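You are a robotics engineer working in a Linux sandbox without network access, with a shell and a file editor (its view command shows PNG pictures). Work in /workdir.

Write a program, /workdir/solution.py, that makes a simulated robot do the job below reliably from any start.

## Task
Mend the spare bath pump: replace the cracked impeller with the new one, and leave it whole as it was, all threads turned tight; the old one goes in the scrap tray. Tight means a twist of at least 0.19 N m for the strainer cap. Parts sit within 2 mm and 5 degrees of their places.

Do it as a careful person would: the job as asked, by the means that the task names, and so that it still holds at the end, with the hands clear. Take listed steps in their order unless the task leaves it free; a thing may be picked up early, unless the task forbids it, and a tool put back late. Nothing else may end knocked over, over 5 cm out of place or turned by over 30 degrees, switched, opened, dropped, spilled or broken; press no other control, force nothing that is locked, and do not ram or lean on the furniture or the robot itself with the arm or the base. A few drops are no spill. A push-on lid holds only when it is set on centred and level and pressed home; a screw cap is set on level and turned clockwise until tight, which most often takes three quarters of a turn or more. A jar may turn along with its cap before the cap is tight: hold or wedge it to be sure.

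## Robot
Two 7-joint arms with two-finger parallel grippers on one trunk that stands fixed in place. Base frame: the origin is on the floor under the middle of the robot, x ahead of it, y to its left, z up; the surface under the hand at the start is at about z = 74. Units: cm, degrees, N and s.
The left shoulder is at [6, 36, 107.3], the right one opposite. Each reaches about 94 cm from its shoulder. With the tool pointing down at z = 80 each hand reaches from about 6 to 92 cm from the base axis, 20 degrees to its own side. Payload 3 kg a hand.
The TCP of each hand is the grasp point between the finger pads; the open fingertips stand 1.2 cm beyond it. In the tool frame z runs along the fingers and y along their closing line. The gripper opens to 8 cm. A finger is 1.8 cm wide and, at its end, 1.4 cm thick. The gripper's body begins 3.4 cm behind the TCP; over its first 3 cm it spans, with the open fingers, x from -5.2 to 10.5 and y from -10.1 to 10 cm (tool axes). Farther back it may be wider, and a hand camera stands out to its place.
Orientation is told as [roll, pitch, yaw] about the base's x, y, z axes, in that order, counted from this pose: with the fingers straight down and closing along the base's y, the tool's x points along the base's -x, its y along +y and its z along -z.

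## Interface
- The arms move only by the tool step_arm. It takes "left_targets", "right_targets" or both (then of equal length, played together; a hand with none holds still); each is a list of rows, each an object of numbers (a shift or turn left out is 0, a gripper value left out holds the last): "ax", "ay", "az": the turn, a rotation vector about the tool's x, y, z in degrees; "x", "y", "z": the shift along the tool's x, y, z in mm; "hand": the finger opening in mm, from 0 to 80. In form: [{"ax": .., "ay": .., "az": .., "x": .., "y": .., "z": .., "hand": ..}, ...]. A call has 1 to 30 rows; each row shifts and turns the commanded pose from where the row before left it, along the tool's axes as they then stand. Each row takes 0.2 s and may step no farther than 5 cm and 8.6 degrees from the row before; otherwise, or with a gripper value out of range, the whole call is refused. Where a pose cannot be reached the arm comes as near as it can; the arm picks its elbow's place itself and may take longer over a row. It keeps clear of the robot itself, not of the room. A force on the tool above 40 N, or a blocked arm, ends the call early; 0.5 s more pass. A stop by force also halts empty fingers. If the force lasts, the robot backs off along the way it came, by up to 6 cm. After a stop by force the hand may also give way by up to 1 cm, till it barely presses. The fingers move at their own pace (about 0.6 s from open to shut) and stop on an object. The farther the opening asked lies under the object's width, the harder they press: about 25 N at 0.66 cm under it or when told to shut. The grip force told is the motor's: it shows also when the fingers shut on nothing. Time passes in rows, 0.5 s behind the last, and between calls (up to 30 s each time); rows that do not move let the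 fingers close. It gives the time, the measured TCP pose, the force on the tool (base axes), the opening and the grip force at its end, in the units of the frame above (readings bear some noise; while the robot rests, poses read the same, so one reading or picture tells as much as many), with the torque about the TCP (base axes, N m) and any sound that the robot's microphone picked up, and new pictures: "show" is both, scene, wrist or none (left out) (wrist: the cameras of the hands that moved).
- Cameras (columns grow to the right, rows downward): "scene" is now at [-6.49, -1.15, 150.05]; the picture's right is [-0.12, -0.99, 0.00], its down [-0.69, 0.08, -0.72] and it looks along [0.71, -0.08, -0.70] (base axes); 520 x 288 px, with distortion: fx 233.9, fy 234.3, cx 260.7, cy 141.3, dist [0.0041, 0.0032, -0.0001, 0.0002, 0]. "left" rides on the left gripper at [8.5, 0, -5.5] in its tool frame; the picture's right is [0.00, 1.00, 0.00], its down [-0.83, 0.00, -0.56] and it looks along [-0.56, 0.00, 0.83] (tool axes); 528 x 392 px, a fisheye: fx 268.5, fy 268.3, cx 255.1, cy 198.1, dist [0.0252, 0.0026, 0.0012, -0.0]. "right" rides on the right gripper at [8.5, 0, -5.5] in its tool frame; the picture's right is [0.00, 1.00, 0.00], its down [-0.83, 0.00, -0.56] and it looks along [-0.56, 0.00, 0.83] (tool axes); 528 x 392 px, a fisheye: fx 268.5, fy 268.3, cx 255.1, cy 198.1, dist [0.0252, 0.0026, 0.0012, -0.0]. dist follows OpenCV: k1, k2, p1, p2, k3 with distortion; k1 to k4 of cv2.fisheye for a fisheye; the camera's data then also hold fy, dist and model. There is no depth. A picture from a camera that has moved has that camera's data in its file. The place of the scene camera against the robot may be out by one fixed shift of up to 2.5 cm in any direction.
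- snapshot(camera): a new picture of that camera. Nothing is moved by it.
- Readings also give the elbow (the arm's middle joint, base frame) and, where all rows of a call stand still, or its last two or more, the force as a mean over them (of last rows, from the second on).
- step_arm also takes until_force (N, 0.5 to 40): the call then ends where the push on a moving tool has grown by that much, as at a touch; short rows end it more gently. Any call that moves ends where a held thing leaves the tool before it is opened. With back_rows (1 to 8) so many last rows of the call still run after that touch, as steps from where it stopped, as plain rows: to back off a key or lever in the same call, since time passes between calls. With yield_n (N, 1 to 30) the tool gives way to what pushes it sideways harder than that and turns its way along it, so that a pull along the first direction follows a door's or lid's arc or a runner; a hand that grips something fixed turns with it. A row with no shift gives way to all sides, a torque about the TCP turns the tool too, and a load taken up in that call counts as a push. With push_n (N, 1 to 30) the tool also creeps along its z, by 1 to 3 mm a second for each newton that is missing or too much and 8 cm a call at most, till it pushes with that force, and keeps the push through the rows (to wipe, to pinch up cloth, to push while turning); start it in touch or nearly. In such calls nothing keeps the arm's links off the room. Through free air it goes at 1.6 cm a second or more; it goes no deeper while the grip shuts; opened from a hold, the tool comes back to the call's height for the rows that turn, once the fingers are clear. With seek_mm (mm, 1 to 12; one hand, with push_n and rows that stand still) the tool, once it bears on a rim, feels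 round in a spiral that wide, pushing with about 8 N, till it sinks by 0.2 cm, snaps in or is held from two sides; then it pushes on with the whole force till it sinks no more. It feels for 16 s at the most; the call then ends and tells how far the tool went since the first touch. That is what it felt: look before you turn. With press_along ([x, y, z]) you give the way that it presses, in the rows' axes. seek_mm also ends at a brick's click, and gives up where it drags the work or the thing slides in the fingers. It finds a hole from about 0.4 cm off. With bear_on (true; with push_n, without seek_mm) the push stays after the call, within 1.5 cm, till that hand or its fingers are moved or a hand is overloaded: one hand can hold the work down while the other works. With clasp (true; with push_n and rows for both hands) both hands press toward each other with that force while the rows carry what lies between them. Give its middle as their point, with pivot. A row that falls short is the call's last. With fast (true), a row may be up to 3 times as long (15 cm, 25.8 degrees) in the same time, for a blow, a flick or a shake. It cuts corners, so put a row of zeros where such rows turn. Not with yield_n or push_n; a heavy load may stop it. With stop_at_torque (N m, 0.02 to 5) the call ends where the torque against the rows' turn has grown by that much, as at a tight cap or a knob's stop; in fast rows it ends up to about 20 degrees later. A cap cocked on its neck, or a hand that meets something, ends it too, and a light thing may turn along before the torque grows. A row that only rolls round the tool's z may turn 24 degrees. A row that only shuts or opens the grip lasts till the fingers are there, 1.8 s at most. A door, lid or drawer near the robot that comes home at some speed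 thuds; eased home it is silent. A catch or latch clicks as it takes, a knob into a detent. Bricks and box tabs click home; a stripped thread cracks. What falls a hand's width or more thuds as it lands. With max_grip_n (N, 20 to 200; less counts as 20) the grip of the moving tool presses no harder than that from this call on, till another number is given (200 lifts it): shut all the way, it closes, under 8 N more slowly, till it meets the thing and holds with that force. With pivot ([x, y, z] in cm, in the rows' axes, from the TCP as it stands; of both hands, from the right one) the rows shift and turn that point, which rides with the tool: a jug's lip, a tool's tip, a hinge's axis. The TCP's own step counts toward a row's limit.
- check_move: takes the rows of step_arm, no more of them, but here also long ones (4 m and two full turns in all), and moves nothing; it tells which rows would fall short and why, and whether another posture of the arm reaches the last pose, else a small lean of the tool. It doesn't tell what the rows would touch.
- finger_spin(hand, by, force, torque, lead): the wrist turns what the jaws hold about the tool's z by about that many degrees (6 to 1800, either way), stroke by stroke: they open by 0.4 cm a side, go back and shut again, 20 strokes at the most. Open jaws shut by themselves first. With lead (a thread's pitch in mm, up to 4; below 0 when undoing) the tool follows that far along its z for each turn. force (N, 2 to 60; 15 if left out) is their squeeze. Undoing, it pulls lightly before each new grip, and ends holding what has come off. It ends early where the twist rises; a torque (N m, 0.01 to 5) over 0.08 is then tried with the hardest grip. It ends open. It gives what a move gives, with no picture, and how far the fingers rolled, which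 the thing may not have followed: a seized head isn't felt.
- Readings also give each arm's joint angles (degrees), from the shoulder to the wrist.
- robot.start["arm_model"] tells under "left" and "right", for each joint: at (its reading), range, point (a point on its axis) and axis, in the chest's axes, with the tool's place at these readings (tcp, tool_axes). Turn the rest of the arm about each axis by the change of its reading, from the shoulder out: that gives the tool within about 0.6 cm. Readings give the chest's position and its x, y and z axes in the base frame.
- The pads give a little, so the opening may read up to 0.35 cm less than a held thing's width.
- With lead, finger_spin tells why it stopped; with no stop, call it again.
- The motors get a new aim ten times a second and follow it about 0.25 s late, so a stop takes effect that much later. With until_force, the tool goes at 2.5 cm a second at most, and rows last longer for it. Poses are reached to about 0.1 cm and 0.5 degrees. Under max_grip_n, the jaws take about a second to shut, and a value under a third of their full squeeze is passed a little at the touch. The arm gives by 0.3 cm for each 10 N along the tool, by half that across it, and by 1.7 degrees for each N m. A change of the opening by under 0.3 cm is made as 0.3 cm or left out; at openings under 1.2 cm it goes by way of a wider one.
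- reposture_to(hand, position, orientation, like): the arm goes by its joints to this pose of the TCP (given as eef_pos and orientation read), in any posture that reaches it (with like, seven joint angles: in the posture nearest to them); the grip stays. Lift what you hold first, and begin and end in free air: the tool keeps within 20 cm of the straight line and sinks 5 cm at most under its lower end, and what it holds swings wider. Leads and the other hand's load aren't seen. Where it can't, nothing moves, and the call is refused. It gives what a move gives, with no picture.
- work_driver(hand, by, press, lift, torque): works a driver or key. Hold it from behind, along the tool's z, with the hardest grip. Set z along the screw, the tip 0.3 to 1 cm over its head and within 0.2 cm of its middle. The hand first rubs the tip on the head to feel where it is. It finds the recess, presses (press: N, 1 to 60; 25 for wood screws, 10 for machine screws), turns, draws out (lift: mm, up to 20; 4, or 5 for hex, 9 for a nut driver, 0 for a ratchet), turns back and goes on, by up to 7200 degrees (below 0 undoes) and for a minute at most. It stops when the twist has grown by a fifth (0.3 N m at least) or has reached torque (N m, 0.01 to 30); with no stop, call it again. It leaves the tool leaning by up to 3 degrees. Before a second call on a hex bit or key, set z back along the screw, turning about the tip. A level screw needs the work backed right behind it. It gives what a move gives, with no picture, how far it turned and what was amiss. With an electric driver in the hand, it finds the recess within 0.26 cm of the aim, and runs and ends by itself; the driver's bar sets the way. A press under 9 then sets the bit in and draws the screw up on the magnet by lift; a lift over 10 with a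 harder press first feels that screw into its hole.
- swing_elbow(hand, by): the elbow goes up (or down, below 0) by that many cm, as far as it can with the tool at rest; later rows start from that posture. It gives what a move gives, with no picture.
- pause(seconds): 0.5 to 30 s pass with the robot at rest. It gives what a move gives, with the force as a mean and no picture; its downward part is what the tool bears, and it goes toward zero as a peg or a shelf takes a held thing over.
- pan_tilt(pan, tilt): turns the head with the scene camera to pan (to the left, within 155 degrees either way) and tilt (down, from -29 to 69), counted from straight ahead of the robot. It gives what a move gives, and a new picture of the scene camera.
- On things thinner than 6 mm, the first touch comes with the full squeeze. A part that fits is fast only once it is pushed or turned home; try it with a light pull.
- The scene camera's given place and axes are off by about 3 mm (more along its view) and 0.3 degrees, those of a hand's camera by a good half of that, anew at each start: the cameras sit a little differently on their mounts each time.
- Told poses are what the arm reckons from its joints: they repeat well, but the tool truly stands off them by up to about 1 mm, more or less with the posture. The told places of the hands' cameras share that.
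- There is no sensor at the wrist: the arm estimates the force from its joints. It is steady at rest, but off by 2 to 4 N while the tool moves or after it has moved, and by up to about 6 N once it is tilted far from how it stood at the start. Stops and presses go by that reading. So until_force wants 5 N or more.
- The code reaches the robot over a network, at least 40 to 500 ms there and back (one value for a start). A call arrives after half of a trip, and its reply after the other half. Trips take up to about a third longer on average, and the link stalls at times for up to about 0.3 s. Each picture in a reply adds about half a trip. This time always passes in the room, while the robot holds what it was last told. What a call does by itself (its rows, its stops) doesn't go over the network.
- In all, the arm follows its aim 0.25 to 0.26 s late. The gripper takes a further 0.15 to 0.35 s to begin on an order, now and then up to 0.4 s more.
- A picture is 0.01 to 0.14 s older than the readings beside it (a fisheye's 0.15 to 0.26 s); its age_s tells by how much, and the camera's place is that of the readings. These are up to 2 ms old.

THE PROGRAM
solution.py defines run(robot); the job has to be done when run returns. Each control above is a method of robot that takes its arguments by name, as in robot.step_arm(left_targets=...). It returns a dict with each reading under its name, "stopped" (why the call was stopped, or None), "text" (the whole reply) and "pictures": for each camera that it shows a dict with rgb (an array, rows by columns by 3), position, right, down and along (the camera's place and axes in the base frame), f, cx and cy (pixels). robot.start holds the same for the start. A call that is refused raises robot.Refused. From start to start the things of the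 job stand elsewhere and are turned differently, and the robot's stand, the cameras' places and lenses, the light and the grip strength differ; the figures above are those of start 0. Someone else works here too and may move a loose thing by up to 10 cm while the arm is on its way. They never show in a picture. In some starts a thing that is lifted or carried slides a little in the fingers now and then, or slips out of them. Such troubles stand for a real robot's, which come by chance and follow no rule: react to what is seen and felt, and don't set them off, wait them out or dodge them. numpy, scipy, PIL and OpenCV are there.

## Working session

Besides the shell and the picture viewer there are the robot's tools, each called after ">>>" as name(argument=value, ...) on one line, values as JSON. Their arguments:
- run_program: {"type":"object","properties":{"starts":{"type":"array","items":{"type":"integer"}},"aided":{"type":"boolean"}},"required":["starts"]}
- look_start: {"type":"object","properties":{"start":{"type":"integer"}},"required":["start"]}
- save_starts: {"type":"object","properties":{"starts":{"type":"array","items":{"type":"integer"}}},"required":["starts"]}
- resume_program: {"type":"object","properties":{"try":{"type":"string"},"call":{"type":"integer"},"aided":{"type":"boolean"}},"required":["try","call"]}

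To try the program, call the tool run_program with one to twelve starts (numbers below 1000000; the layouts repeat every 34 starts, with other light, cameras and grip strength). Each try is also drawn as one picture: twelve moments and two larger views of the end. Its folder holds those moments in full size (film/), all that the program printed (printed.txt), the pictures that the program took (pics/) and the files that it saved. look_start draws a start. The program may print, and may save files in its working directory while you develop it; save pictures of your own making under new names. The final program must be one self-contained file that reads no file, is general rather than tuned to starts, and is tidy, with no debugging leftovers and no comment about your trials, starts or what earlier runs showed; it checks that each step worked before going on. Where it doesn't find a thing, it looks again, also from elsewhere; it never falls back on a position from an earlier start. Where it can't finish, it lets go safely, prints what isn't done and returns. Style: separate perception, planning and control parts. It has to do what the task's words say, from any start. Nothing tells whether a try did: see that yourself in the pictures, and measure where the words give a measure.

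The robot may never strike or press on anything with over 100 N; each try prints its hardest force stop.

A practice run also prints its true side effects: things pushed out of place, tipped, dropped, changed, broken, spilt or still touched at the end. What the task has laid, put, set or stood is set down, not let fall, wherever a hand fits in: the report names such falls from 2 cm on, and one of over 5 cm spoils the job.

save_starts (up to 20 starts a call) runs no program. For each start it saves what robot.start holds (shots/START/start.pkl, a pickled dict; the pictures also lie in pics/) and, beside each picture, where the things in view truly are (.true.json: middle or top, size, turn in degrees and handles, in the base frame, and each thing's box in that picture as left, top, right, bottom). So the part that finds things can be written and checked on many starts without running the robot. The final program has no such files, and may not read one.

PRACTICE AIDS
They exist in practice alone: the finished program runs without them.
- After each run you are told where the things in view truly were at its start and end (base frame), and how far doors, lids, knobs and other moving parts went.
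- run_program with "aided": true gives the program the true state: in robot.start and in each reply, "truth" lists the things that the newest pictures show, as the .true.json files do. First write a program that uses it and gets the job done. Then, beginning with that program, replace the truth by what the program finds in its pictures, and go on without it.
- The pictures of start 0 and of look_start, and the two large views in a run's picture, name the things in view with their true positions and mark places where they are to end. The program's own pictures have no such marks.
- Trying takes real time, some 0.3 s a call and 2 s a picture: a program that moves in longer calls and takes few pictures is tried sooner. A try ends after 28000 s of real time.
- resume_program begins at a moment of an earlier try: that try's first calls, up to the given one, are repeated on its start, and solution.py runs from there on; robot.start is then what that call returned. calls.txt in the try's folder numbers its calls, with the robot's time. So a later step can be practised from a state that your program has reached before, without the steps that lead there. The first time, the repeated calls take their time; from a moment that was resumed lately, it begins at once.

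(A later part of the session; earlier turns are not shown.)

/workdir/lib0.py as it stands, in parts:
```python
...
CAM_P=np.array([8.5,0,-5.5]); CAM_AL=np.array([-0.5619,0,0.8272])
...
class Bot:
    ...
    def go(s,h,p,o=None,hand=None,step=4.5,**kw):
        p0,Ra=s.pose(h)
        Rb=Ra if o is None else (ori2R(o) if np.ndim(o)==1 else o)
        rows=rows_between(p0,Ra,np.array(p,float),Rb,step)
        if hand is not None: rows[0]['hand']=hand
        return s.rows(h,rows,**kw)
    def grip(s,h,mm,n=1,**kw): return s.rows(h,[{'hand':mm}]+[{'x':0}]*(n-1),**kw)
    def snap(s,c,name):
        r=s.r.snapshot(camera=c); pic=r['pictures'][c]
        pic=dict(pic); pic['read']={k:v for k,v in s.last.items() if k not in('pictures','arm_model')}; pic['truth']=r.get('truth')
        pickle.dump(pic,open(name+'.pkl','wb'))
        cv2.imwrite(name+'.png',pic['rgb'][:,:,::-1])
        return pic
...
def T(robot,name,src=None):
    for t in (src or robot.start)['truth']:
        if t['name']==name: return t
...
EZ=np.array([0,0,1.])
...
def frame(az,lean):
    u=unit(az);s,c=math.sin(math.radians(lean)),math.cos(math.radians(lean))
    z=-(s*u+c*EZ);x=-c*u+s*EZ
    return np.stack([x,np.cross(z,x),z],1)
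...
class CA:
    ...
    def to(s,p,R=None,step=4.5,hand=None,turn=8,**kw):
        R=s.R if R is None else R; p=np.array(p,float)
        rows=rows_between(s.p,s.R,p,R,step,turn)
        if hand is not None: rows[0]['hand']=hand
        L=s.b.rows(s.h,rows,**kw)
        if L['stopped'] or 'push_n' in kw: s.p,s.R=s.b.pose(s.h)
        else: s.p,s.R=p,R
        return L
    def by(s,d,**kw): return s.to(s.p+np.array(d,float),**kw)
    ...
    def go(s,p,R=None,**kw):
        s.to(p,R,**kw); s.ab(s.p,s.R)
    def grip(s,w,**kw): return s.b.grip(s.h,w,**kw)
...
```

>>> resume_program(try="runs/011_start7", call=253, aided=true)

```text
start 7: the program ran to its end; ended at 579 s after 162 calls; force stops 0; side effects: pump body is still touched; pump cap is still touched; picture: runs/014_start7/film.png
truly, at the start (base frame, cm): spare bath pump middle [49.9, -9.3, 78.1], turned -122.0 degrees; new impeller middle [72.5, -20.0, 75.9], turned -85.0 degrees; pump cover middle [49.0, -8.8, 82.9], turned -122.0 degrees; pump filter middle [49.0, -8.8, 83.8], turned -122.0 degrees; strainer cap middle [49.0, -8.8, 83.3], turned -122.0 degrees; pump scrap top [65.5, 23.9, 74.4], turned -63.0 degrees; scrap tray middle [65.5, 23.9, 74.8], turned -63.0 degrees; spare bath pump leaflet middle [95.1, 6.0, 87.3], turned -97.0 degrees; spares dish middle [72.5, -20.0, 74.8], turned -85.0 degrees
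truly, at the end (base frame, cm): spare bath pump middle [56.1, 5.0, 78.1], turned -6.0 degrees; new impeller middle [72.5, -20.0, 75.9], turned -85.0 degrees; pump cover middle [56.0, 4.0, 82.9], turned -6.0 degrees; pump filter middle [56.0, 4.1, 83.8], turned -16.0 degrees; strainer cap middle [56.0, 4.0, 84.1], turned 159.0 degrees; cracked impeller middle [56.0, 4.0, 82.1], turned -6.0 degrees; pump scrap top [65.5, 23.9, 74.4], turned -63.0 degrees; scrap tray middle [65.5, 23.9, 74.8], turned -63.0 degrees; spares dish middle [72.5, -20.0, 74.8], turned -85.0 degrees; spare bath pump leaflet middle [95.1, 6.0, 87.3], turned -97.0 degrees
peller (0.1, 0) [0.08 0.03 0.  ] [-1.3, -0.8, 2.7] ([56.0, 3.9, 82.1], 0) True
peller (0.2, 0) [0.16 0.   0.98] [-0.9, -0.4, 3.9] ([56.1, 3.9, 83.1], 1) True
peller (0, -0.2) [ 0.02 -0.09  0.01] [-1.1, -0.7, 3.6] ([56.0, 3.8, 82.1], 0) True
peller (0, 0.2) [ 0.04  0.1  -0.01] [-1.3, -3.9, 13.2] ([56.0, 4.1, 82.1], 0) False
peller (0.3, 0) [ 0.24 -0.01  0.02] [-3.1, -1.5, 3.2] ([56.2, 3.9, 82.1], 1) True
peller (0, 0) [ 0.06 -0.01 -0.03] [0.9, -2.5, 2.2] ([56.0, 3.9, 82.1], 0) True
         cracked impeller [56.0, 3.9, 82.1] yaw 0.0 tilt 0 [80.6, 83.6] [3.4, 3.4, 3.0]
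 cover (0.1, 0) [ 0.12 -0.06  0.  ] [-1.9, 0.3, 3.3] ([56.1, 3.9, 82.9], 0) True
 cover (0.2, 0) [ 0.22 -0.04  0.01] [-2.8, -0.1, 12.8] ([56.2, 3.9, 82.9], 0) False
 cover (0, -0.2) [ 0.02 -0.17 -0.01] [-0.9, -1.9, 1.7] ([56.0, 3.7, 82.9], 0) True
 cover (0, 0.2) [0.01 0.14 0.51] [0.4, -1.0, 1.2] ([56.0, 4.1, 83.4], 4) True
 cover (0.3, 0) [ 0.27 -0.02 -0.02] [-1.1, -1.0, 1.4] ([56.2, 3.9, 82.9], 0) True
 cover (0, 0.3) [0.04 0.25 0.56] [-2.4, -1.3, 2.6] ([56.0, 4.2, 83.5], 2) True
 cover (0, 0) [ 0.04 -0.05 -0.04] [-0.4, 0.8, 12.4] ([56.0, 3.9, 82.9], 0) False
         pump cover [56.0, 3.8, 82.9] yaw -6.0 tilt 0 [81.6, 84.2] [4.7, 4.7, 2.6]
filter (0.1, 0) [ 0.14  0.06 -0.01] [0.8, -2.0, 2.6] ([56.1, 3.9, 83.8], 0) True
filter (0.2, 0) [ 0.24  0.07 -0.03] [1.7, -2.1, 4.1] ([56.2, 3.9, 83.8], 0) True
filter (0, -0.2) [ 0.02 -0.15 -0.05] [-1.9, -0.5, 12.4] ([55.9, 3.7, 83.8], 0) False
filter (0, 0.2) [ 0.05  0.24 -0.05] [-1.8, -4.5, 10.3] ([56.0, 4.1, 83.8], 0) False
filter (0.3, 0) [ 0.33  0.04 -0.03] [-1.0, -0.1, 4.4] ([56.3, 3.9, 83.8], 0) True
filter (0, 0.3) [0.07 0.32 0.57] [0.4, -0.7, 2.0] ([56.0, 4.2, 84.4], 0) True
filter (0, 0) [0.   0.03 0.58] [1.3, -1.9, 2.9] ([55.9, 3.9, 84.4], 0) True
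         pump filter [56.1, 3.9, 83.8] yaw -11.0 tilt 0 [82.5, 85.2] [4.5, 4.5, 2.6]
er cap (0.1, 0) [ 0.11  0.09 -0.11] [-1.5, -1.7, 10.5] ([56.1, 3.9, 84.1], 1) False
er cap (0.2, 0) [ 0.17  0.08 -0.12] [-1.3, -2.0, 10.4] ([56.1, 3.9, 84.1], 1) False
er cap (0, -0.2) [ 0.09 -0.04 -0.13] [2.8, 0.6, 7.9] ([56.0, 3.9, 84.1], 0) False
er cap (0, 0.2) [0.08 0.28 0.17] [-2.0, -1.4, 1.5] ([56.0, 4.1, 84.4], 1) True
er cap (0.3, 0) [0.31 0.1  0.13] [-2.1, -2.1, 11.5] ([56.2, 4.0, 84.3], 1) False
er cap (0, 0.3) [0.07 0.33 0.08] [-0.5, -3.4, 10.3] ([56.0, 4.2, 84.3], 2) False
er cap (0, 0) [ 0.09  0.1  -0.13] [0.5, -2.1, 9.5] ([56.0, 4.0, 84.1], 1) False
```

```bash
cd /workdir; D=$(ls -d runs/*/ | tail -1); head -8 ${D}printed.txt | cut -c1-130;  tail -1 ${D}calls.txt
```

```text
peller (0.1, 0) [0.08 0.03 0.  ] [-1.3, -0.8, 2.7] ([56.0, 3.9, 82.1], 0) True
peller (0.2, 0) [0.16 0.   0.98] [-0.9, -0.4, 3.9] ([56.1, 3.9, 83.1], 1) True
peller (0, -0.2) [ 0.02 -0.09  0.01] [-1.1, -0.7, 3.6] ([56.0, 3.8, 82.1], 0) True
peller (0, 0.2) [ 0.04  0.1  -0.01] [-1.3, -3.9, 13.2] ([56.0, 4.1, 82.1], 0) False
peller (0.3, 0) [ 0.24 -0.01  0.02] [-3.1, -1.5, 3.2] ([56.2, 3.9, 82.1], 1) True
peller (0, 0) [ 0.06 -0.01 -0.03] [0.9, -2.5, 2.2] ([56.0, 3.9, 82.1], 0) True
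         cracked impeller [56.0, 3.9, 82.1] yaw 0.0 tilt 0 [80.6, 83.6] [3.4, 3.4, 3.0]
 cover (0.1, 0) [ 0.12 -0.06  0.  ] [-1.9, 0.3, 3.3] ([56.1, 3.9, 82.9], 0) True
415 579.0 s snapshot
```

```bash
cd /workdir; cat >> lib0.py <<'E'
def Rz(a): return Rot.from_euler('z',a,degrees=True).as_matrix()
E
cat > e12.py <<'E'
def run(robot):
    b=Bot(robot); H,W='right','left'; a=CA(b,W)
    P=np.array([55.98,3.98,0.]); aW=80
    a.grip(68); a.go(P+85.0*EZ,frame(aW+15,32))
    z=85.0
    def st(tag):
        c=T(robot,'strainer cap',b.last);p=T(robot,'spare bath pump',b.last);L=b.last
        print(tag,'cap',c['foot_top_z'][0],c['yaw'],c['tilt'],'pump',p['yaw'],'yaw',L[W+'_orientation'][2],'Fz',L[W+'_force'][2],'Tz',L[W+'_ft_torque'][2],L[H+'_ft_torque'][2],(L['stopped'] or '')[:70],[l for l in L['text'].split('\n') if 'sound' in l or 'hear' in l])
    for k in range(18):
        a.grip(0); 
        if k<2: a.by([0,0,-0.15])
        t0=(b.last[W+'_ft_torque'][2],b.last[H+'_ft_torque'][2])
        L=a.to(a.p-0.05*EZ,frame(aW-45,32),turn=6,stop_at_torque=0.25); st('%d %s'%(k,t0))
        if L['stopped']:
            c=T(robot,'strainer cap',b.last)
            if c['foot_top_z'][0]<81.15: break
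        z-=0.05
        a.grip(68); a.to(P+z*EZ,frame(aW+15,32))
    a.grip(68); st('open'); a.to(P+z*EZ,frame(aW+15,32)); a.grip(0); st('shut')
    for k in range(20):
        a.to(a.p,Rz(-1.5 if k<8 else -4)@a.R); st('  fine')
E
cat lib0.py e12.py > solution.py
```

```text
(no output)
```

>>> resume_program(try="runs/014_start7", call=415, aided=true)

```text
start 7: the program ran to its end; ended at 737 s after 90 calls; force stops 0; side effects: pump body is still touched; pump cap is still touched; picture: runs/015_start7/film.png
truly, at the start (base frame, cm): spare bath pump middle [49.9, -9.3, 78.1], turned -122.0 degrees; new impeller middle [72.5, -20.0, 75.9], turned -85.0 degrees; pump cover middle [49.0, -8.8, 82.9], turned -122.0 degrees; pump filter middle [49.0, -8.8, 83.8], turned -122.0 degrees; strainer cap middle [49.0, -8.8, 83.3], turned -122.0 degrees; pump scrap top [65.5, 23.9, 74.4], turned -63.0 degrees; scrap tray middle [65.5, 23.9, 74.8], turned -63.0 degrees; spare bath pump leaflet middle [95.1, 6.0, 87.3], turned -97.0 degrees; spares dish middle [72.5, -20.0, 74.8], turned -85.0 degrees
truly, at the end (base frame, cm): spare bath pump middle [56.1, 4.5, 78.1], turned -24.0 degrees; new impeller middle [72.5, -20.0, 75.9], turned -85.0 degrees; pump cover middle [55.6, 3.7, 82.9], turned -24.0 degrees; pump filter middle [55.6, 3.7, 83.9], turned -37.0 degrees; strainer cap middle [55.6, 3.6, 83.3], turned -38.0 degrees; cracked impeller middle [55.6, 3.6, 82.1], turned -23.0 degrees; pump scrap top [65.5, 23.9, 74.4], turned -63.0 degrees; scrap tray middle [65.5, 23.9, 74.8], turned -63.0 degrees; spares dish middle [72.5, -20.0, 74.8], turned -85.0 degrees; spare bath pump leaflet middle [95.1, 6.0, 87.3], turned -97.0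 degrees
 (0.06, -0.15) cap 81.5 -142.0 0 pump -6.0 yaw 34.6 Fz 2.2 Tz -0.05 0.08  []
5 (-0.08, 0.03) cap 81.5 159.0 0 pump -6.0 yaw 34.6 Fz 1.9 Tz -0.1 -0.07  []
6 (-0.04, 0.0) cap 81.4 98.0 0 pump -6.0 yaw 34.8 Fz 2.5 Tz -0.03 -0.06  []
7 (-0.02, -0.05) cap 81.4 38.0 0 pump -6.0 yaw 34.6 Fz 2.4 Tz -0.06 -0.2  []
8 (-0.11, -0.14) cap 81.3 -22.0 0 pump -6.0 yaw 34.4 Fz 1.0 Tz -0.04 -0.07  []
9 (0.0, -0.04) cap 81.3 -82.0 0 pump -6.0 yaw 34.4 Fz 1.4 Tz -0.07 -0.17  []
10 (0.18, -0.16) cap 81.2 -142.0 0 pump -6.0 yaw 34.5 Fz 2.1 Tz -0.05 -0.11  []
11 (-0.06, -0.22) cap 81.2 158.0 0 pump -6.0 yaw 34.4 Fz 3.4 Tz -0.04 -0.05  []
12 (0.01, -0.08) cap 81.1 98.0 0 pump -6.0 yaw 34.2 Fz 1.6 Tz 0.04 -0.04  []
13 (0.03, -0.14) cap 81.1 38.0 0 pump -6.0 yaw 34.0 Fz 1.8 Tz -0.14 -0.14  []
14 (0.07, -0.16) cap 81.0 -21.0 0 pump -7.0 yaw 34.8 Fz 1.0 Tz 0.27 -0.45  []
15 (-0.08, -0.11) cap 81.0 -20.0 0 pump -6.0 yaw 93.2 Fz 1.9 Tz -0.14 0.12 stopped in row 2 (left hand): the torque grew by the amount asked; the []
open cap 81.0 -20.0 0 pump -7.0 yaw 93.6 Fz 2.1 Tz 0.0 -0.04  []
shut cap 81.0 -20.0 0 pump -6.0 yaw 95.1 Fz 2.2 Tz 0.03 0.04  []
  fine cap 81.0 -21.0 0 pump -7.0 yaw 94.3 Fz 1.8 Tz 0.44 -0.37  []
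  fine cap 81.0 -22.0 0 pump -7.0 yaw 93.1 Fz 2.4 Tz 0.47 -0.46  []
  fine cap 81.0 -23.0 0 pump -8.0 yaw 92.5 Fz 3.2 Tz 0.85 -0.8  []
  fine cap 81.0 -23.0 0 pump -9.0 yaw 91.6 Fz 2.9 Tz 1.24 -1.3  []
  fine cap 81.0 -23.0 0 pump -8.0 yaw 89.1 Fz 2.8 Tz 0.92 -0.96  []
  fine cap 81.0 -23.0 0 pump -9.0 yaw 88.2 Fz 3.7 Tz 1.14 -1.07  []
  fine cap 81.0 -23.0 0 pump -9.0 yaw 86.7 Fz 2.8 Tz 1.2 -1.09  []
  fine cap 81.0 -23.0 0 pump -8.0 yaw 84.5 Fz 2.5 Tz 0.91 -0.78  []
  fine cap 81.0 -23.0 0 pump -8.0 yaw 80.1 Fz 3.8 Tz 0.7 -0.56  []
  fine cap 81.0 -23.0 0 pump -9.0 yaw 77.1 Fz 2.1 Tz 1.13 -1.03  []
  fine cap 81.0 -24.0 0 pump -9.0 yaw 73.3 Fz 2.2 Tz 1.18 -1.19  []
  fine cap 81.0 -28.0 0 pump -13.0 yaw 69.2 Fz 3.0 Tz 1.04 -1.11  []
  fine cap 81.0 -32.0 0 pump -18.0 yaw 64.7 Fz 2.6 Tz 0.73 -0.63  []
  fine cap 81.0 -36.0 0 pump -21.0 yaw 61.2 Fz 3.2 Tz 0.95 -0.94  []
  fine cap 81.0 -37.0 0 pump -22.0 yaw 57.2 Fz 4.0 Tz 0.94 -1.03  []
  fine cap 81.0 -37.0 0 pump -22.0 yaw 52.9 Fz 2.7 Tz 0.97 -1.02  []
  fine cap 81.0 -36.0 1 pump -22.0 yaw 48.5 Fz 2.9 Tz 0.43 -0.63  []
  fine cap 81.0 -36.0 1 pump -22.0 yaw 44.7 Fz 0.8 Tz 0.45 -0.67  []
  fine cap 81.0 -37.0 1 pump -22.0 yaw 40.8 Fz 2.5 Tz 0.72 -0.93  []
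  fine cap 81.0 -38.0 1 pump -24.0 yaw 37.8 Fz 2.6 Tz 1.02 -1.33  []
```

```bash
cd /workdir; D=$(ls -d runs/*/ | tail -1); head -18 ${D}printed.txt | cut -c1-170;  tail -1 ${D}calls.txt
```

```text
0 (-0.12, -0.07) cap 81.7 99.0 0 pump -6.0 yaw 34.9 Fz 5.0 Tz -0.1 0.05  []
1 (-0.07, 0.09) cap 81.7 39.0 0 pump -6.0 yaw 34.9 Fz 5.4 Tz -0.13 -0.1  []
2 (0.02, -0.19) cap 81.6 -21.0 0 pump -6.0 yaw 34.8 Fz 2.5 Tz -0.2 -0.2  []
3 (-0.05, -0.1) cap 81.6 -82.0 0 pump -6.0 yaw 34.5 Fz 2.8 Tz -0.05 -0.07  []
4 (0.06, -0.15) cap 81.5 -142.0 0 pump -6.0 yaw 34.6 Fz 2.2 Tz -0.05 0.08  []
5 (-0.08, 0.03) cap 81.5 159.0 0 pump -6.0 yaw 34.6 Fz 1.9 Tz -0.1 -0.07  []
6 (-0.04, 0.0) cap 81.4 98.0 0 pump -6.0 yaw 34.8 Fz 2.5 Tz -0.03 -0.06  []
7 (-0.02, -0.05) cap 81.4 38.0 0 pump -6.0 yaw 34.6 Fz 2.4 Tz -0.06 -0.2  []
8 (-0.11, -0.14) cap 81.3 -22.0 0 pump -6.0 yaw 34.4 Fz 1.0 Tz -0.04 -0.07  []
9 (0.0, -0.04) cap 81.3 -82.0 0 pump -6.0 yaw 34.4 Fz 1.4 Tz -0.07 -0.17  []
10 (0.18, -0.16) cap 81.2 -142.0 0 pump -6.0 yaw 34.5 Fz 2.1 Tz -0.05 -0.11  []
11 (-0.06, -0.22) cap 81.2 158.0 0 pump -6.0 yaw 34.4 Fz 3.4 Tz -0.04 -0.05  []
12 (0.01, -0.08) cap 81.1 98.0 0 pump -6.0 yaw 34.2 Fz 1.6 Tz 0.04 -0.04  []
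13 (0.03, -0.14) cap 81.1 38.0 0 pump -6.0 yaw 34.0 Fz 1.8 Tz -0.14 -0.14  []
14 (0.07, -0.16) cap 81.0 -21.0 0 pump -7.0 yaw 34.8 Fz 1.0 Tz 0.27 -0.45  []
15 (-0.08, -0.11) cap 81.0 -20.0 0 pump -6.0 yaw 93.2 Fz 1.9 Tz -0.14 0.12 stopped in row 2 (left hand): the torque grew by the amount asked; the []
open cap 81.0 -20.0 0 pump -7.0 yaw 93.6 Fz 2.1 Tz 0.0 -0.04  []
shut cap 81.0 -20.0 0 pump -6.0 yaw 95.1 Fz 2.2 Tz 0.03 0.04  []
505 736.8 s step_arm
```

```bash
cd /workdir; cat > e13.py <<'E'
def run(robot):
    import time,json
    t0=time.time()
    b=Bot(robot); A={h:CA(b,h) for h in ('left','right')}
    log=[]
    def rec(h,tag): log.append((tag,h,A[h].p.tolist(),A[h].R.tolist(),b.last[h+'_joint angles'],b.last[h+'_elbow']))
    for h in A: rec(h,'start')
    for h in A: A[h].to([*A[h].p[:2],112]); rec(h,'up')
    R=frame(0,20)
    for k,(h,y) in enumerate([('left',33),('right',-11),('right',-33),('left',11)]):
        A[h].to([63,y,109],R); rec(h,'survey'); b.snap(h,'sv%d'%k)
    A['left'].to([55,38,112]); rec('left','rest')
    r=robot.snapshot(camera='scene')
    c=T(robot,'strainer cap',r) or T(robot,'strainer cap')
    c=np.array(c['centre'])*[1,1,0]
    h='left' if c[1]>0 else 'right'; s=1 if h=='left' else -1
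    if h=='right': A['right'].to([60,-20,112]); rec('right','mid')
    R=frame(100*s,32); p=c+102*EZ-R@CAM_P
    A[h].to([p[0],p[1],112],R); rec(h,'over'); A[h].go(p); rec(h,'hover'); b.snap(h,'cap0')
    A[h].go(c+90*EZ); rec(h,'low'); b.snap(h,'cap1')
    A[h].to([*A[h].p[:2],112]); A[h].to([55,38*s,112],frame(0,0)); rec(h,'rest')
    c=np.array((T(robot,'new impeller',r) or T(robot,'new impeller'))['centre'])*[1,1,0]
    h='left' if c[1]>0 else 'right'; s=1 if h=='left' else -1
    R=frame(100*s,32); p=c+91*EZ-R@CAM_P
    A[h].to([p[0],p[1],112],R); rec(h,'over'); A[h].go(p); rec(h,'hover'); b.snap(h,'imp0')
    pickle.dump((log,robot.start['arm_model']),open('log.pkl','wb'))
    print('real',time.time()-t0)
E
cat lib0.py e13.py > solution.py
```

```text
(no output)
```

>>> run_program(starts=[0,1,6,8,10,16,19,21,22,27,39,59], aided=true)

```text
start 0: the program ran to its end; ended at 38 s after 26 calls; force stops 0; side effects: none; picture: runs/016_start0/film.png
truly, at the start (base frame, cm): spare bath pump middle [65.2, -7.9, 78.1], turned 65.0 degrees; new impeller middle [71.1, 15.0, 75.9], turned 93.0 degrees; pump filter middle [66.1, -8.4, 83.8], turned 65.0 degrees; strainer cap middle [66.1, -8.4, 83.3], turned 65.0 degrees; pump scrap top [64.4, -40.1, 74.4], turned 85.0 degrees; spare bath pump leaflet middle [41.8, -11.5, 87.3], turned 77.0 degrees; blue shorts middle [43.1, -54.6, 77.4], its own corners (two of the hem, then the upper outer ends) [[47.7, -55.6, 74.1], [46.8, -42.7, 74.1], [36.4, -42.8, 74.5], [33.8, -57.6, 74.2]], the middle of its top edge [41.1, -47.0, 74.1], 18% lying open; scrap tray middle [64.4, -40.1, 74.8], turned 85.0 degrees; yellow t-shirt middle [42.2, 26.6, 77.2], its own corners (two of the hem, then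 the upper outer ends) [[50.1, 27.0, 74.1], [42.9, 26.2, 74.1], [37.3, 36.4, 74.1], [47.7, 18.9, 74.1]], the middle of its top edge [33.8, 28.8, 74.5], 20% lying open; spares dish middle [71.1, 15.0, 74.8], turned 93.0 degrees
truly, at the end (base frame, cm): spare bath pump middle [65.2, -7.9, 78.1], turned 65.0 degrees; new impeller middle [72.5, 18.3, 75.9], turned 93.0 degrees; pump filter middle [66.1, -8.4, 83.8], turned 65.0 degrees; strainer cap middle [66.1, -8.4, 83.3], turned 65.0 degrees; pump scrap top [64.4, -40.1, 74.4], turned 85.0 degrees; spares dish middle [71.1, 15.0, 74.8], turned 93.0 degrees; yellow t-shirt middle [42.2, 26.6, 77.2], its own corners (two of the hem, then the upper outer ends) [[50.1, 27.0, 74.1], [42.9, 26.2, 74.1], [37.3, 36.4, 74.1], [47.7, 18.9, 74.1]], the middle of its top edge [33.8, 28.8, 74.5], 20% lying open; scrap tray middle [64.4, -40.1, 74.8], turned 85.0 degrees; blue shorts middle [43.1, -54.6, 77.4], its own corners (two of the hem, then the upper outer ends) [[47.7, -55.6, 74.1], [46.8, -42.7, 74.1], [36.4, -42.8, 74.5], [33.8, -57.6, 74.2]], the middle of its top edge [41.1, -47.0, 74.1], 18% lying open; spare bath pump leaflet middle [41.8, -11.5, 87.3], turned 77.0 degrees
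real 40.92311120033264

start 1: the program ran to its end; ended at 30 s after 26 calls; force stops 0; side effects: none; picture: runs/016_start1/film.png
truly, at the start (base frame, cm): spare bath pump middle [74.2, -4.2, 78.1], turned 78.0 degrees; new impeller middle [81.9, 27.8, 75.9], turned 111.0 degrees; pump filter middle [75.2, -4.5, 83.8], turned 78.0 degrees; strainer cap middle [75.2, -4.5, 83.3], turned 78.0 degrees; pump scrap top [73.0, -23.9, 74.4], turned 111.0 degrees; yellow t-shirt middle [52.2, 41.6, 77.2], its own corners (two of the hem, then the upper outer ends) [[60.1, 42.0, 74.1], [52.9, 41.2, 74.1], [47.3, 51.4, 74.1], [57.7, 33.9, 74.1]], the middle of its top edge [43.8, 43.8, 74.5], 20% lying open; spare bath pump leaflet middle [50.0, 3.2, 87.3], turned 89.0 degrees; spares dish middle [81.9, 27.8, 74.8], turned 111.0 degrees; blue shorts middle [53.1, -39.5, 77.4], its own corners (two of the hem, then the upper outer ends) [[57.7, -40.6, 74.1], [56.8, -27.6, 74.1], [46.4, -27.7, 74.5], [43.8, -42.5, 74.2]], the middle of its top edge [51.1, -32.0, 74.1], 18% lying open; scrap tray middle [73.0, -23.9, 74.8], turned 111.0 degrees
truly, at the end (base frame, cm): spare bath pump middle [74.2, -4.2, 78.1], turned 78.0 degrees; new impeller middle [81.9, 27.8, 75.9], turned 111.0 degrees; pump filter middle [75.2, -4.5, 83.8], turned 78.0 degrees; strainer cap middle [75.2, -4.5, 83.3], turned 78.0 degrees; pump scrap top [73.0, -23.9, 74.4], turned 111.0 degrees; spares dish middle [81.9, 27.8, 74.8], turned 111.0 degrees; yellow t-shirt middle [52.2, 41.6, 77.2], its own corners (two of the hem, then the upper outer ends) [[60.1, 42.0, 74.1], [52.9, 41.2, 74.1], [47.3, 51.4, 74.1], [57.7, 33.9, 74.1]], the middle of its top edge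 [43.8, 43.8, 74.5], 20% lying open; blue shorts middle [53.1, -39.5, 77.4], its own corners (two of the hem, then the upper outer ends) [[57.7, -40.6, 74.1], [56.8, -27.6, 74.1], [46.4, -27.7, 74.5], [43.8, -42.5, 74.2]], the middle of its top edge [51.1, -32.0, 74.1], 18% lying open; spare bath pump leaflet middle [50.0, 3.2, 87.3], turned 89.0 degrees; scrap tray middle [73.0, -23.9, 74.8], turned 111.0 degrees
real 35.440643548965454

start 6: the program ran to its end; ended at 40 s after 25 calls; force stops 0; side effects: none; picture: runs/016_start6/film.png
truly, at the start (base frame, cm): spare bath pump middle [64.5, 10.8, 78.1], turned 101.0 degrees; new impeller middle [67.9, 32.4, 75.9], turned 82.0 degrees; pump filter middle [65.6, 11.0, 83.8], turned 101.0 degrees; strainer cap middle [65.6, 11.0, 83.3], turned 101.0 degrees; pump scrap top [74.2, -15.9, 74.4], turned 119.0 degrees; spare bath pump leaflet middle [47.9, 5.3, 87.3], turned 87.0 degrees; yellow t-shirt middle [47.2, 46.6, 77.2], its own corners (two of the hem, then the upper outer ends) [[55.1, 47.0, 74.1], [47.9, 46.2, 74.1], [42.3, 56.4, 74.1], [52.7, 38.9, 74.1]], the middle of its top edge [38.8, 48.8, 74.5], 20% lying open; spares dish middle [67.9, 32.4, 74.8], turned 82.0 degrees; blue shorts middle [48.1, -34.6, 77.4], its own corners (two of the hem, then the upper outer ends) [[52.7, -35.6, 74.1], [51.8, -22.6, 74.1], [41.4, -22.7, 74.5], [38.8, -37.6, 74.2]], the middle of its top edge [46.1, -27.0, 74.1], 18% lying open; scrap tray middle [74.2, -15.9, 74.8], turned 119.0 degrees
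truly, at the end (base frame, cm): spare bath pump middle [64.5, 10.8, 78.1], turned 101.0 degrees; new impeller middle [67.9, 32.4, 75.9], turned 82.0 degrees; pump filter middle [65.6, 11.0, 83.8], turned 101.0 degrees; strainer cap middle [65.6, 11.0, 83.3], turned 101.0 degrees; pump scrap top [74.2, -15.9, 74.4], turned 119.0 degrees; spares dish middle [67.9, 32.4, 74.8], turned 82.0 degrees; yellow t-shirt middle [47.2, 46.6, 77.2], its own corners (two of the hem, then the upper outer ends) [[55.1, 47.0, 74.1], [47.9, 46.2, 74.1], [42.3, 56.4, 74.1], [52.7, 38.9, 74.1]], the middle of its top edge [38.8, 48.8, 74.5], 20% lying open; blue shorts middle [48.1, -34.6, 77.4], its own corners (two of the hem, then the upper outer ends) [[52.7, -35.6, 74.1], [51.8, -22.6, 74.1], [41.4, -22.7, 74.5], [38.8, -37.6, 74.2]], the middle of its top edge [46.1, -27.0, 74.1], 18% lying open; spare bath pump leaflet middle [47.9, 5.3, 87.3], turned 87.0 degrees; scrap tray middle [74.2, -15.9, 74.8], turned 119.0 degrees
real 39.642998456954956

start 8: the program ran to its end; ended at 37 s after 26 calls; force stops 0; side effects: none; picture: runs/016_start8/film.png
truly, at the start (base frame, cm): spare bath pump middle [76.0, -2.9, 78.1], turned 58.0 degrees; new impeller middle [70.1, 16.1, 75.9], turned 123.0 degrees; pump filter middle [76.9, -3.4, 83.8], turned 58.0 degrees; strainer cap middle [76.9, -3.4, 83.3], turned 58.0 degrees; pump scrap top [72.1, -32.4, 74.4], turned 80.0 degrees; scrap tray middle [72.1, -32.4, 74.8], turned 80.0 degrees; yellow t-shirt middle [47.2, 31.6, 77.2], its own corners (two of the hem, then the upper outer ends) [[55.1, 32.0, 74.1], [47.9, 31.2, 74.1], [42.3, 41.4, 74.1], [52.7, 23.9, 74.1]], the middle of its top edge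 [38.8, 33.8, 74.5], 20% lying open; spare bath pump leaflet middle [43.4, -7.3, 87.3], turned 93.0 degrees; spares dish middle [70.1, 16.1, 74.8], turned 123.0 degrees; blue shorts middle [48.1, -49.6, 77.4], its own corners (two of the hem, then the upper outer ends) [[52.7, -50.6, 74.1], [51.8, -37.7, 74.1], [41.4, -37.8, 74.5], [38.8, -52.6, 74.2]], the middle of its top edge [46.1, -42.0, 74.1], 18% lying open
truly, at the end (base frame, cm): spare bath pump middle [76.0, -2.9, 78.1], turned 58.0 degrees; new impeller middle [70.1, 16.1, 75.9], turned 123.0 degrees; pump filter middle [76.9, -3.4, 83.8], turned 58.0 degrees; strainer cap middle [76.9, -3.4, 83.3], turned 58.0 degrees; pump scrap top [72.1, -32.4, 74.4], turned 80.0 degrees; spares dish middle [70.1, 16.1, 74.8], turned 123.0 degrees; yellow t-shirt middle [47.2, 31.6, 77.2], its own corners (two of the hem, then the upper outer ends) [[55.1, 32.0, 74.1], [47.9, 31.2, 74.1], [42.3, 41.4, 74.1], [52.7, 23.9, 74.1]], the middle of its top edge [38.8, 33.8, 74.5], 20% lying open; blue shorts middle [48.1, -49.6, 77.4], its own corners (two of the hem, then the upper outer ends) [[52.7, -50.6, 74.1], [51.8, -37.7, 74.1], [41.4, -37.8, 74.5], [38.8, -52.6, 74.2]], the middle of its top edge [46.1, -42.0, 74.1], 18% lying open; spare bath pump leaflet middle [43.4, -7.3, 87.3], turned 93.0 degrees; scrap tray middle [72.1, -32.4, 74.8], turned 80.0 degrees
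real 41.85631537437439

start 10: the program ran to its end; ended at 42 s after 25 calls; force stops 0; side effects: none; picture: runs/016_start10/film.png
truly, at the start (base frame, cm): spare bath pump middle [77.0, 11.6, 78.1], turned 108.0 degrees; new impeller middle [80.7, 25.6, 75.9], turned 103.0 degrees; pump filter middle [78.0, 11.9, 83.8], turned 108.0 degrees; strainer cap middle [78.0, 11.9, 83.3], turned 108.0 degrees; pump scrap top [79.3, -20.4, 74.4], turned 88.0 degrees; yellow t-shirt middle [52.2, 41.6, 77.2], its own corners (two of the hem, then the upper outer ends) [[60.1, 42.0, 74.1], [52.9, 41.2, 74.1], [47.3, 51.4, 74.1], [57.7, 33.9, 74.1]], the middle of its top edge [43.8, 43.8, 74.5], 20% lying open; spare bath pump leaflet middle [50.6, 3.3, 87.3], turned 76.0 degrees; blue shorts middle [53.1, -39.5, 77.4], its own corners (two of the hem, then the upper outer ends) [[57.7, -40.6, 74.1], [56.8, -27.6, 74.1], [46.4, -27.7, 74.5], [43.8, -42.5, 74.2]], the middle of its top edge [51.1, -32.0, 74.1], 18% lying open; spares dish middle [80.7, 25.6, 74.8], turned 103.0 degrees
truly, at the end (base frame, cm): spare bath pump middle [77.0, 11.6, 78.1], turned 108.0 degrees; new impeller middle [80.7, 25.6, 75.9], turned 103.0 degrees; pump cover middle [78.0, 11.9, 82.9], turned 108.0 degrees; pump filter middle [78.0, 11.9, 83.8], turned 108.0 degrees; strainer cap middle [78.0, 11.9, 83.3], turned 108.0 degrees; pump scrap top [79.3, -20.4, 74.4], turned 88.0 degrees; spares dish middle [80.7, 25.6, 74.8], turned 103.0 degrees; yellow t-shirt middle [52.2, 41.6, 77.2], its own corners (two of the hem, then the upper outer ends) [[60.1, 42.0, 74.1], [52.9, 41.2, 74.1], [47.3, 51.4, 74.1], [57.7, 33.9, 74.1]], the middle of its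 top edge [43.8, 43.8, 74.5], 20% lying open; blue shorts middle [53.1, -39.5, 77.4], its own corners (two of the hem, then the upper outer ends) [[57.7, -40.6, 74.1], [56.8, -27.6, 74.1], [46.4, -27.7, 74.5], [43.8, -42.5, 74.2]], the middle of its top edge [51.1, -32.0, 74.1], 18% lying open; spare bath pump leaflet middle [50.6, 3.3, 87.3], turned 76.0 degrees; scrap tray middle [79.3, -20.4, 74.8], turned 88.0 degrees
real 42.21904945373535

start 16: the program ran to its end; ended at 30 s after 26 calls; force stops 0; side effects: none; picture: runs/016_start16/film.png
truly, at the start (base frame, cm): spare bath pump middle [51.3, -0.9, 78.1], turned -114.0 degrees; new impeller middle [69.3, -21.4, 75.9], turned -73.0 degrees; pump cover middle [50.3, -0.5, 82.9], turned -114.0 degrees; pump filter middle [50.3, -0.5, 83.8], turned -114.0 degrees; strainer cap middle [50.3, -0.5, 83.3], turned -114.0 degrees; pump scrap top [67.1, 25.1, 74.4], turned -128.0 degrees; spares dish middle [69.3, -21.4, 74.8], turned -73.0 degrees; scrap tray middle [67.1, 25.1, 74.8], turned -128.0 degrees
truly, at the end (base frame, cm): spare bath pump middle [51.3, -0.9, 78.1], turned -114.0 degrees; new impeller middle [69.3, -21.4, 75.9], turned -73.0 degrees; pump filter middle [50.3, -0.5, 83.8], turned -114.0 degrees; strainer cap middle [50.3, -0.5, 83.3], turned -114.0 degrees; pump scrap top [67.1, 25.1, 74.4], turned -128.0 degrees; spares dish middle [69.3, -21.4, 74.8], turned -73.0 degrees; yellow t-shirt middle [92.8, -36.6, 77.2], its own corners (two of the hem, then the upper outer ends) [[84.9, -37.0, 74.1], [92.1, -36.2, 74.1], [97.7, -46.4, 74.1], [87.3, -28.9, 74.1]], the middle of its top edge [101.2, -38.8, 74.5], 20% lying open; spare bath pump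 leaflet middle [92.8, 1.5, 87.3], turned -81.0 degrees; scrap tray middle [67.1, 25.1, 74.8], turned -128.0 degrees
real 35.92746543884277

start 19: the program ran to its end; ended at 47 s after 26 calls; force stops 0; side effects: none; picture: runs/016_start19/film.png
truly, at the start (base frame, cm): spare bath pump middle [72.3, -8.6, 78.1], turned 29.0 degrees; new impeller middle [70.1, 16.3, 75.9], turned 110.0 degrees; pump filter middle [72.8, -9.5, 83.8], turned 29.0 degrees; strainer cap middle [72.8, -9.5, 83.3], turned 29.0 degrees; pump scrap top [71.2, -32.1, 74.4], turned 69.0 degrees; spare bath pump leaflet middle [36.0, -16.4, 87.3], turned 90.0 degrees; yellow t-shirt middle [42.2, 26.6, 77.2], its own corners (two of the hem, then the upper outer ends) [[50.1, 27.0, 74.1], [42.9, 26.2, 74.1], [37.3, 36.4, 74.1], [47.7, 18.9, 74.1]], the middle of its top edge [33.8, 28.8, 74.5], 20% lying open; spares dish middle [70.1, 16.3, 74.8], turned 110.0 degrees; blue shorts middle [43.2, -54.6, 77.4], its own corners (two of the hem, then the upper outer ends) [[47.7, -55.6, 74.1], [46.8, -42.6, 74.1], [36.4, -42.7, 74.5], [33.8, -57.6, 74.2]], the middle of its top edge [41.1, -47.0, 74.1], 18% lying open; scrap tray middle [71.2, -32.1, 74.8], turned 69.0 degrees
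truly, at the end (base frame, cm): spare bath pump middle [72.3, -8.6, 78.1], turned 29.0 degrees; new impeller middle [70.1, 16.3, 75.9], turned 110.0 degrees; pump filter middle [72.8, -9.5, 83.8], turned 29.0 degrees; strainer cap middle [72.8, -9.5, 83.3], turned 29.0 degrees; pump scrap top [71.2, -32.1, 74.4], turned 69.0 degrees; spares dish middle [70.1, 16.3, 74.8], turned 110.0 degrees; yellow t-shirt middle [42.2, 26.6, 77.2], its own corners (two of the hem, then the upper outer ends) [[50.1, 27.0, 74.1], [42.9, 26.2, 74.1], [37.3, 36.4, 74.1], [47.7, 18.9, 74.1]], the middle of its top edge [33.8, 28.8, 74.5], 20% lying open; blue shorts middle [43.2, -54.6, 77.4], its own corners (two of the hem, then the upper outer ends) [[47.7, -55.6, 74.1], [46.8, -42.6, 74.1], [36.4, -42.7, 74.5], [33.8, -57.6, 74.2]], the middle of its top edge [41.1, -47.0, 74.1], 18% lying open; spare bath pump leaflet middle [36.0, -16.4, 87.3], turned 90.0 degrees; scrap tray middle [71.2, -32.1, 74.8], turned 69.0 degrees
real 46.11057901382446

start 21: the program ran to its end; ended at 33 s after 26 calls; force stops 0; side effects: none; picture: runs/016_start21/film.png
truly, at the start (base frame, cm): spare bath pump middle [81.1, -19.2, 78.1], turned 70.0 degrees; new impeller middle [76.1, 16.6, 75.9], turned 66.0 degrees; pump filter middle [82.1, -19.5, 83.8], turned 70.0 degrees; strainer cap middle [82.1, -19.5, 83.3], turned 70.0 degrees; pump scrap top [73.2, -40.6, 74.4], turned 115.0 degrees; spare bath pump leaflet middle [49.4, -13.0, 87.3], turned 79.0 degrees; yellow t-shirt middle [52.2, 26.6, 77.2], its own corners (two of the hem, then the upper outer ends) [[60.1, 27.0, 74.1], [52.9, 26.2, 74.1], [47.3, 36.4, 74.1], [57.7, 18.9, 74.1]], the middle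 of its top edge [43.8, 28.8, 74.5], 20% lying open; blue shorts middle [53.2, -54.5, 77.4], its own corners (two of the hem, then the upper outer ends) [[57.7, -55.6, 74.1], [56.8, -42.6, 74.1], [46.4, -42.7, 74.5], [43.8, -57.5, 74.2]], the middle of its top edge [51.1, -47.0, 74.1], 18% lying open; spares dish middle [76.1, 16.6, 74.8], turned 66.0 degrees
truly, at the end (base frame, cm): spare bath pump middle [81.1, -19.2, 78.1], turned 70.0 degrees; new impeller middle [76.1, 16.6, 75.9], turned 66.0 degrees; pump filter middle [82.1, -19.5, 83.8], turned 70.0 degrees; strainer cap middle [82.1, -19.5, 83.3], turned 70.0 degrees; pump scrap top [73.2, -40.6, 74.4], turned 115.0 degrees; spares dish middle [76.1, 16.6, 74.8], turned 66.0 degrees; yellow t-shirt middle [52.2, 26.6, 77.2], its own corners (two of the hem, then the upper outer ends) [[60.1, 27.0, 74.1], [52.9, 26.2, 74.1], [47.3, 36.4, 74.1], [57.7, 18.9, 74.1]], the middle of its top edge [43.8, 28.8, 74.5], 20% lying open; blue shorts middle [53.2, -54.5, 77.4], its own corners (two of the hem, then the upper outer ends) [[57.7, -55.6, 74.1], [56.8, -42.6, 74.1], [46.4, -42.7, 74.5], [43.8, -57.5, 74.2]], the middle of its top edge [51.1, -47.0, 74.1], 18% lying open; spare bath pump leaflet middle [49.4, -13.0, 87.3], turned 79.0 degrees; scrap tray middle [73.2, -40.6, 74.8], turned 115.0 degrees
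real 38.35654330253601

start 22: the program ran to its end; ended at 35 s after 26 calls; force stops 0; side effects: none; picture: runs/016_start22/film.png
truly, at the start (base frame, cm): spare bath pump middle [76.9, -11.7, 78.1], turned 51.0 degrees; new impeller middle [81.2, 15.2, 75.9], turned 95.0 degrees; pump filter middle [77.7, -12.4, 83.8], turned 51.0 degrees; strainer cap middle [77.7, -12.4, 83.3], turned 51.0 degrees; pump scrap top [80.2, -28.2, 74.4], turned 120.0 degrees; blue shorts middle [53.1, -49.6, 77.4], its own corners (two of the hem, then the upper outer ends) [[57.7, -50.6, 74.1], [56.8, -37.7, 74.1], [46.4, -37.8, 74.5], [43.8, -52.6, 74.2]], the middle of its top edge [51.1, -42.0, 74.1], 18% lying open; yellow t-shirt middle [52.2, 31.6, 77.2], its own corners (two of the hem, then the upper outer ends) [[60.1, 32.0, 74.1], [52.9, 31.2, 74.1], [47.3, 41.4, 74.1], [57.7, 23.9, 74.1]], the middle of its top edge [43.8, 33.8, 74.5], 20% lying open; spare bath pump leaflet middle [51.3, -7.2, 87.3], turned 91.0 degrees; spares dish middle [81.2, 15.2, 74.8], turned 95.0 degrees
truly, at the end (base frame, cm): spare bath pump middle [76.9, -11.7, 78.1], turned 51.0 degrees; new impeller middle [81.2, 15.2, 75.9], turned 95.0 degrees; pump filter middle [77.7, -12.4, 83.8], turned 51.0 degrees; strainer cap middle [77.7, -12.4, 83.3], turned 51.0 degrees; pump scrap top [80.2, -28.2, 74.4], turned 120.0 degrees; spares dish middle [81.2, 15.2, 74.8], turned 95.0 degrees; yellow t-shirt middle [52.2, 31.6, 77.2], its own corners (two of the hem, then the upper outer ends) [[60.1, 32.0, 74.1], [52.9, 31.2, 74.1], [47.3, 41.4, 74.1], [57.7, 23.9, 74.1]], the middle of its top edge [43.8, 33.8, 74.5], 20% lying open; blue shorts middle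 [53.1, -49.6, 77.4], its own corners (two of the hem, then the upper outer ends) [[57.7, -50.6, 74.1], [56.8, -37.7, 74.1], [46.4, -37.8, 74.5], [43.8, -52.6, 74.2]], the middle of its top edge [51.1, -42.0, 74.1], 18% lying open; spare bath pump leaflet middle [51.3, -7.2, 87.3], turned 91.0 degrees
real 36.77275490760803

start 27: the program ran to its end; ended at 39 s after 25 calls; force stops 0; side effects: none; picture: runs/016_start27/film.png
truly, at the start (base frame, cm): spare bath pump middle [69.5, 9.3, 78.1], turned -120.0 degrees; new impeller middle [82.1, -25.4, 75.9], turned -119.0 degrees; pump filter middle [68.6, 9.8, 83.8], turned -120.0 degrees; strainer cap middle [68.6, 9.8, 83.3], turned -120.0 degrees; pump scrap top [78.9, 25.5, 74.4], turned -85.0 degrees; spares dish middle [82.1, -25.4, 74.8], turned -119.0 degrees
truly, at the end (base frame, cm): spare bath pump middle [69.5, 9.3, 78.1], turned -120.0 degrees; new impeller middle [82.1, -25.4, 75.9], turned -119.0 degrees; pump filter middle [68.6, 9.8, 83.8], turned -120.0 degrees; strainer cap middle [68.6, 9.8, 83.3], turned -120.0 degrees; pump scrap top [78.9, 25.5, 74.4], turned -85.0 degrees; spares dish middle [82.1, -25.4, 74.8], turned -119.0 degrees; yellow t-shirt middle [102.8, -36.6, 77.2], its own corners (two of the hem, then the upper outer ends) [[94.9, -37.0, 74.1], [102.1, -36.2, 74.1], [107.7, -46.4, 74.1], [97.3, -28.9, 74.1]], the middle of its top edge [111.2, -38.8, 74.5], 20% lying open; spare bath pump leaflet middle [102.3, 3.5, 87.3], turned -88.0 degrees
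real 42.14384913444519

start 39: the program ran to its end; ended at 30 s after 25 calls; force stops 0; side effects: none; picture: runs/016_start39/film.png
truly, at the start (base frame, cm): spare bath pump middle [74.4, 12.3, 78.1], turned 95.0 degrees; new impeller middle [81.4, 24.9, 75.9], turned 97.0 degrees; pump filter middle [75.5, 12.4, 83.8], turned 95.0 degrees; strainer cap middle [75.5, 12.4, 83.3], turned 95.0 degrees; pump scrap top [72.3, -21.0, 74.4], turned 112.0 degrees; spare bath pump leaflet middle [49.4, 2.0, 87.3], turned 92.0 degrees; blue shorts middle [53.1, -39.5, 77.4], its own corners (two of the hem, then the upper outer ends) [[57.7, -40.6, 74.1], [56.8, -27.6, 74.1], [46.4, -27.7, 74.5], [43.8, -42.5, 74.2]], the middle of its top edge [51.1, -32.0, 74.1], 18% lying open; scrap tray middle [72.3, -21.0, 74.8], turned 112.0 degrees; yellow t-shirt middle [52.2, 41.6, 77.2], its own corners (two of the hem, then the upper outer ends) [[60.1, 42.0, 74.1], [52.9, 41.2, 74.1], [47.3, 51.4, 74.1], [57.7, 33.9, 74.1]], the middle of its top edge [43.8, 43.8, 74.5], 20% lying open
truly, at the end (base frame, cm): spare bath pump middle [74.4, 12.3, 78.1], turned 95.0 degrees; new impeller middle [81.4, 24.9, 75.9], turned 97.0 degrees; pump cover middle [75.5, 12.4, 82.9], turned 95.0 degrees; pump filter middle [75.5, 12.4, 83.8], turned 95.0 degrees; strainer cap middle [75.5, 12.4, 83.3], turned 95.0 degrees; pump scrap top [72.3, -21.0, 74.4], turned 112.0 degrees; spares dish middle [81.4, 24.9, 74.8], turned 97.0 degrees; yellow t-shirt middle [52.2, 41.6, 77.2], its own corners (two of the hem, then the upper outer ends) [[60.1, 42.0, 74.1], [52.9, 41.2, 74.1], [47.3, 51.4, 74.1], [57.7, 33.9, 74.1]], the middle of its top edge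 [43.8, 43.8, 74.5], 20% lying open; blue shorts middle [53.1, -39.5, 77.4], its own corners (two of the hem, then the upper outer ends) [[57.7, -40.6, 74.1], [56.8, -27.6, 74.1], [46.4, -27.7, 74.5], [43.8, -42.5, 74.2]], the middle of its top edge [51.1, -32.0, 74.1], 18% lying open; scrap tray middle [72.3, -21.0, 74.8], turned 112.0 degrees; spare bath pump leaflet middle [49.4, 2.0, 87.3], turned 92.0 degrees
real 34.25819945335388

start 59: the program ran to its end; ended at 37 s after 25 calls; force stops 0; side effects: none; picture: runs/016_start59/film.png
truly, at the start (base frame, cm): spare bath pump middle [61.1, 9.7, 78.1], turned 134.0 degrees; new impeller middle [62.9, 37.5, 75.9], turned 95.0 degrees; pump filter middle [61.8, 10.4, 83.8], turned 134.0 degrees; strainer cap middle [61.8, 10.4, 83.3], turned 134.0 degrees; pump scrap top [66.4, -12.3, 74.4], turned 97.0 degrees; spare bath pump leaflet middle [38.7, 8.4, 87.3], turned 88.0 degrees; spares dish middle [62.9, 37.5, 74.8], turned 95.0 degrees; yellow t-shirt middle [42.2, 46.6, 77.2], its own corners (two of the hem, then the upper outer ends) [[50.1, 47.0, 74.1], [42.9, 46.2, 74.1], [37.3, 56.4, 74.1], [47.7, 38.9, 74.1]], the middle of its top edge [33.8, 48.8, 74.5], 20% lying open; blue shorts middle [43.1, -34.6, 77.4], its own corners (two of the hem, then the upper outer ends) [[47.7, -35.6, 74.1], [46.8, -22.7, 74.1], [36.4, -22.8, 74.5], [33.8, -37.6, 74.2]], the middle of its top edge [41.1, -27.0, 74.1], 18% lying open; scrap tray middle [66.4, -12.3, 74.8], turned 97.0 degrees
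truly, at the end (base frame, cm): spare bath pump middle [61.1, 9.7, 78.1], turned 134.0 degrees; new impeller middle [62.9, 37.5, 75.9], turned 95.0 degrees; pump filter middle [61.8, 10.4, 83.8], turned 134.0 degrees; strainer cap middle [61.8, 10.4, 83.3], turned 134.0 degrees; pump scrap top [66.4, -12.3, 74.4], turned 97.0 degrees; spares dish middle [62.9, 37.5, 74.8], turned 95.0 degrees; yellow t-shirt middle [42.2, 46.6, 77.2], its own corners (two of the hem, then the upper outer ends) [[50.1, 47.0, 74.1], [42.9, 46.2, 74.1], [37.3, 56.4, 74.1], [47.7, 38.9, 74.1]], the middle of its top edge [33.8, 48.8, 74.5], 20% lying open; blue shorts middle [43.1, -34.6, 77.4], its own corners (two of the hem, then the upper outer ends) [[47.7, -35.6, 74.1], [46.8, -22.7, 74.1], [36.4, -22.8, 74.5], [33.8, -37.6, 74.2]], the middle of its top edge [41.1, -27.0, 74.1], 18% lying open; spare bath pump leaflet middle [38.7, 8.4, 87.3], turned 88.0 degrees; scrap tray middle [66.4, -12.3, 74.8], turned 97.0 degrees
real 40.271530866622925
```

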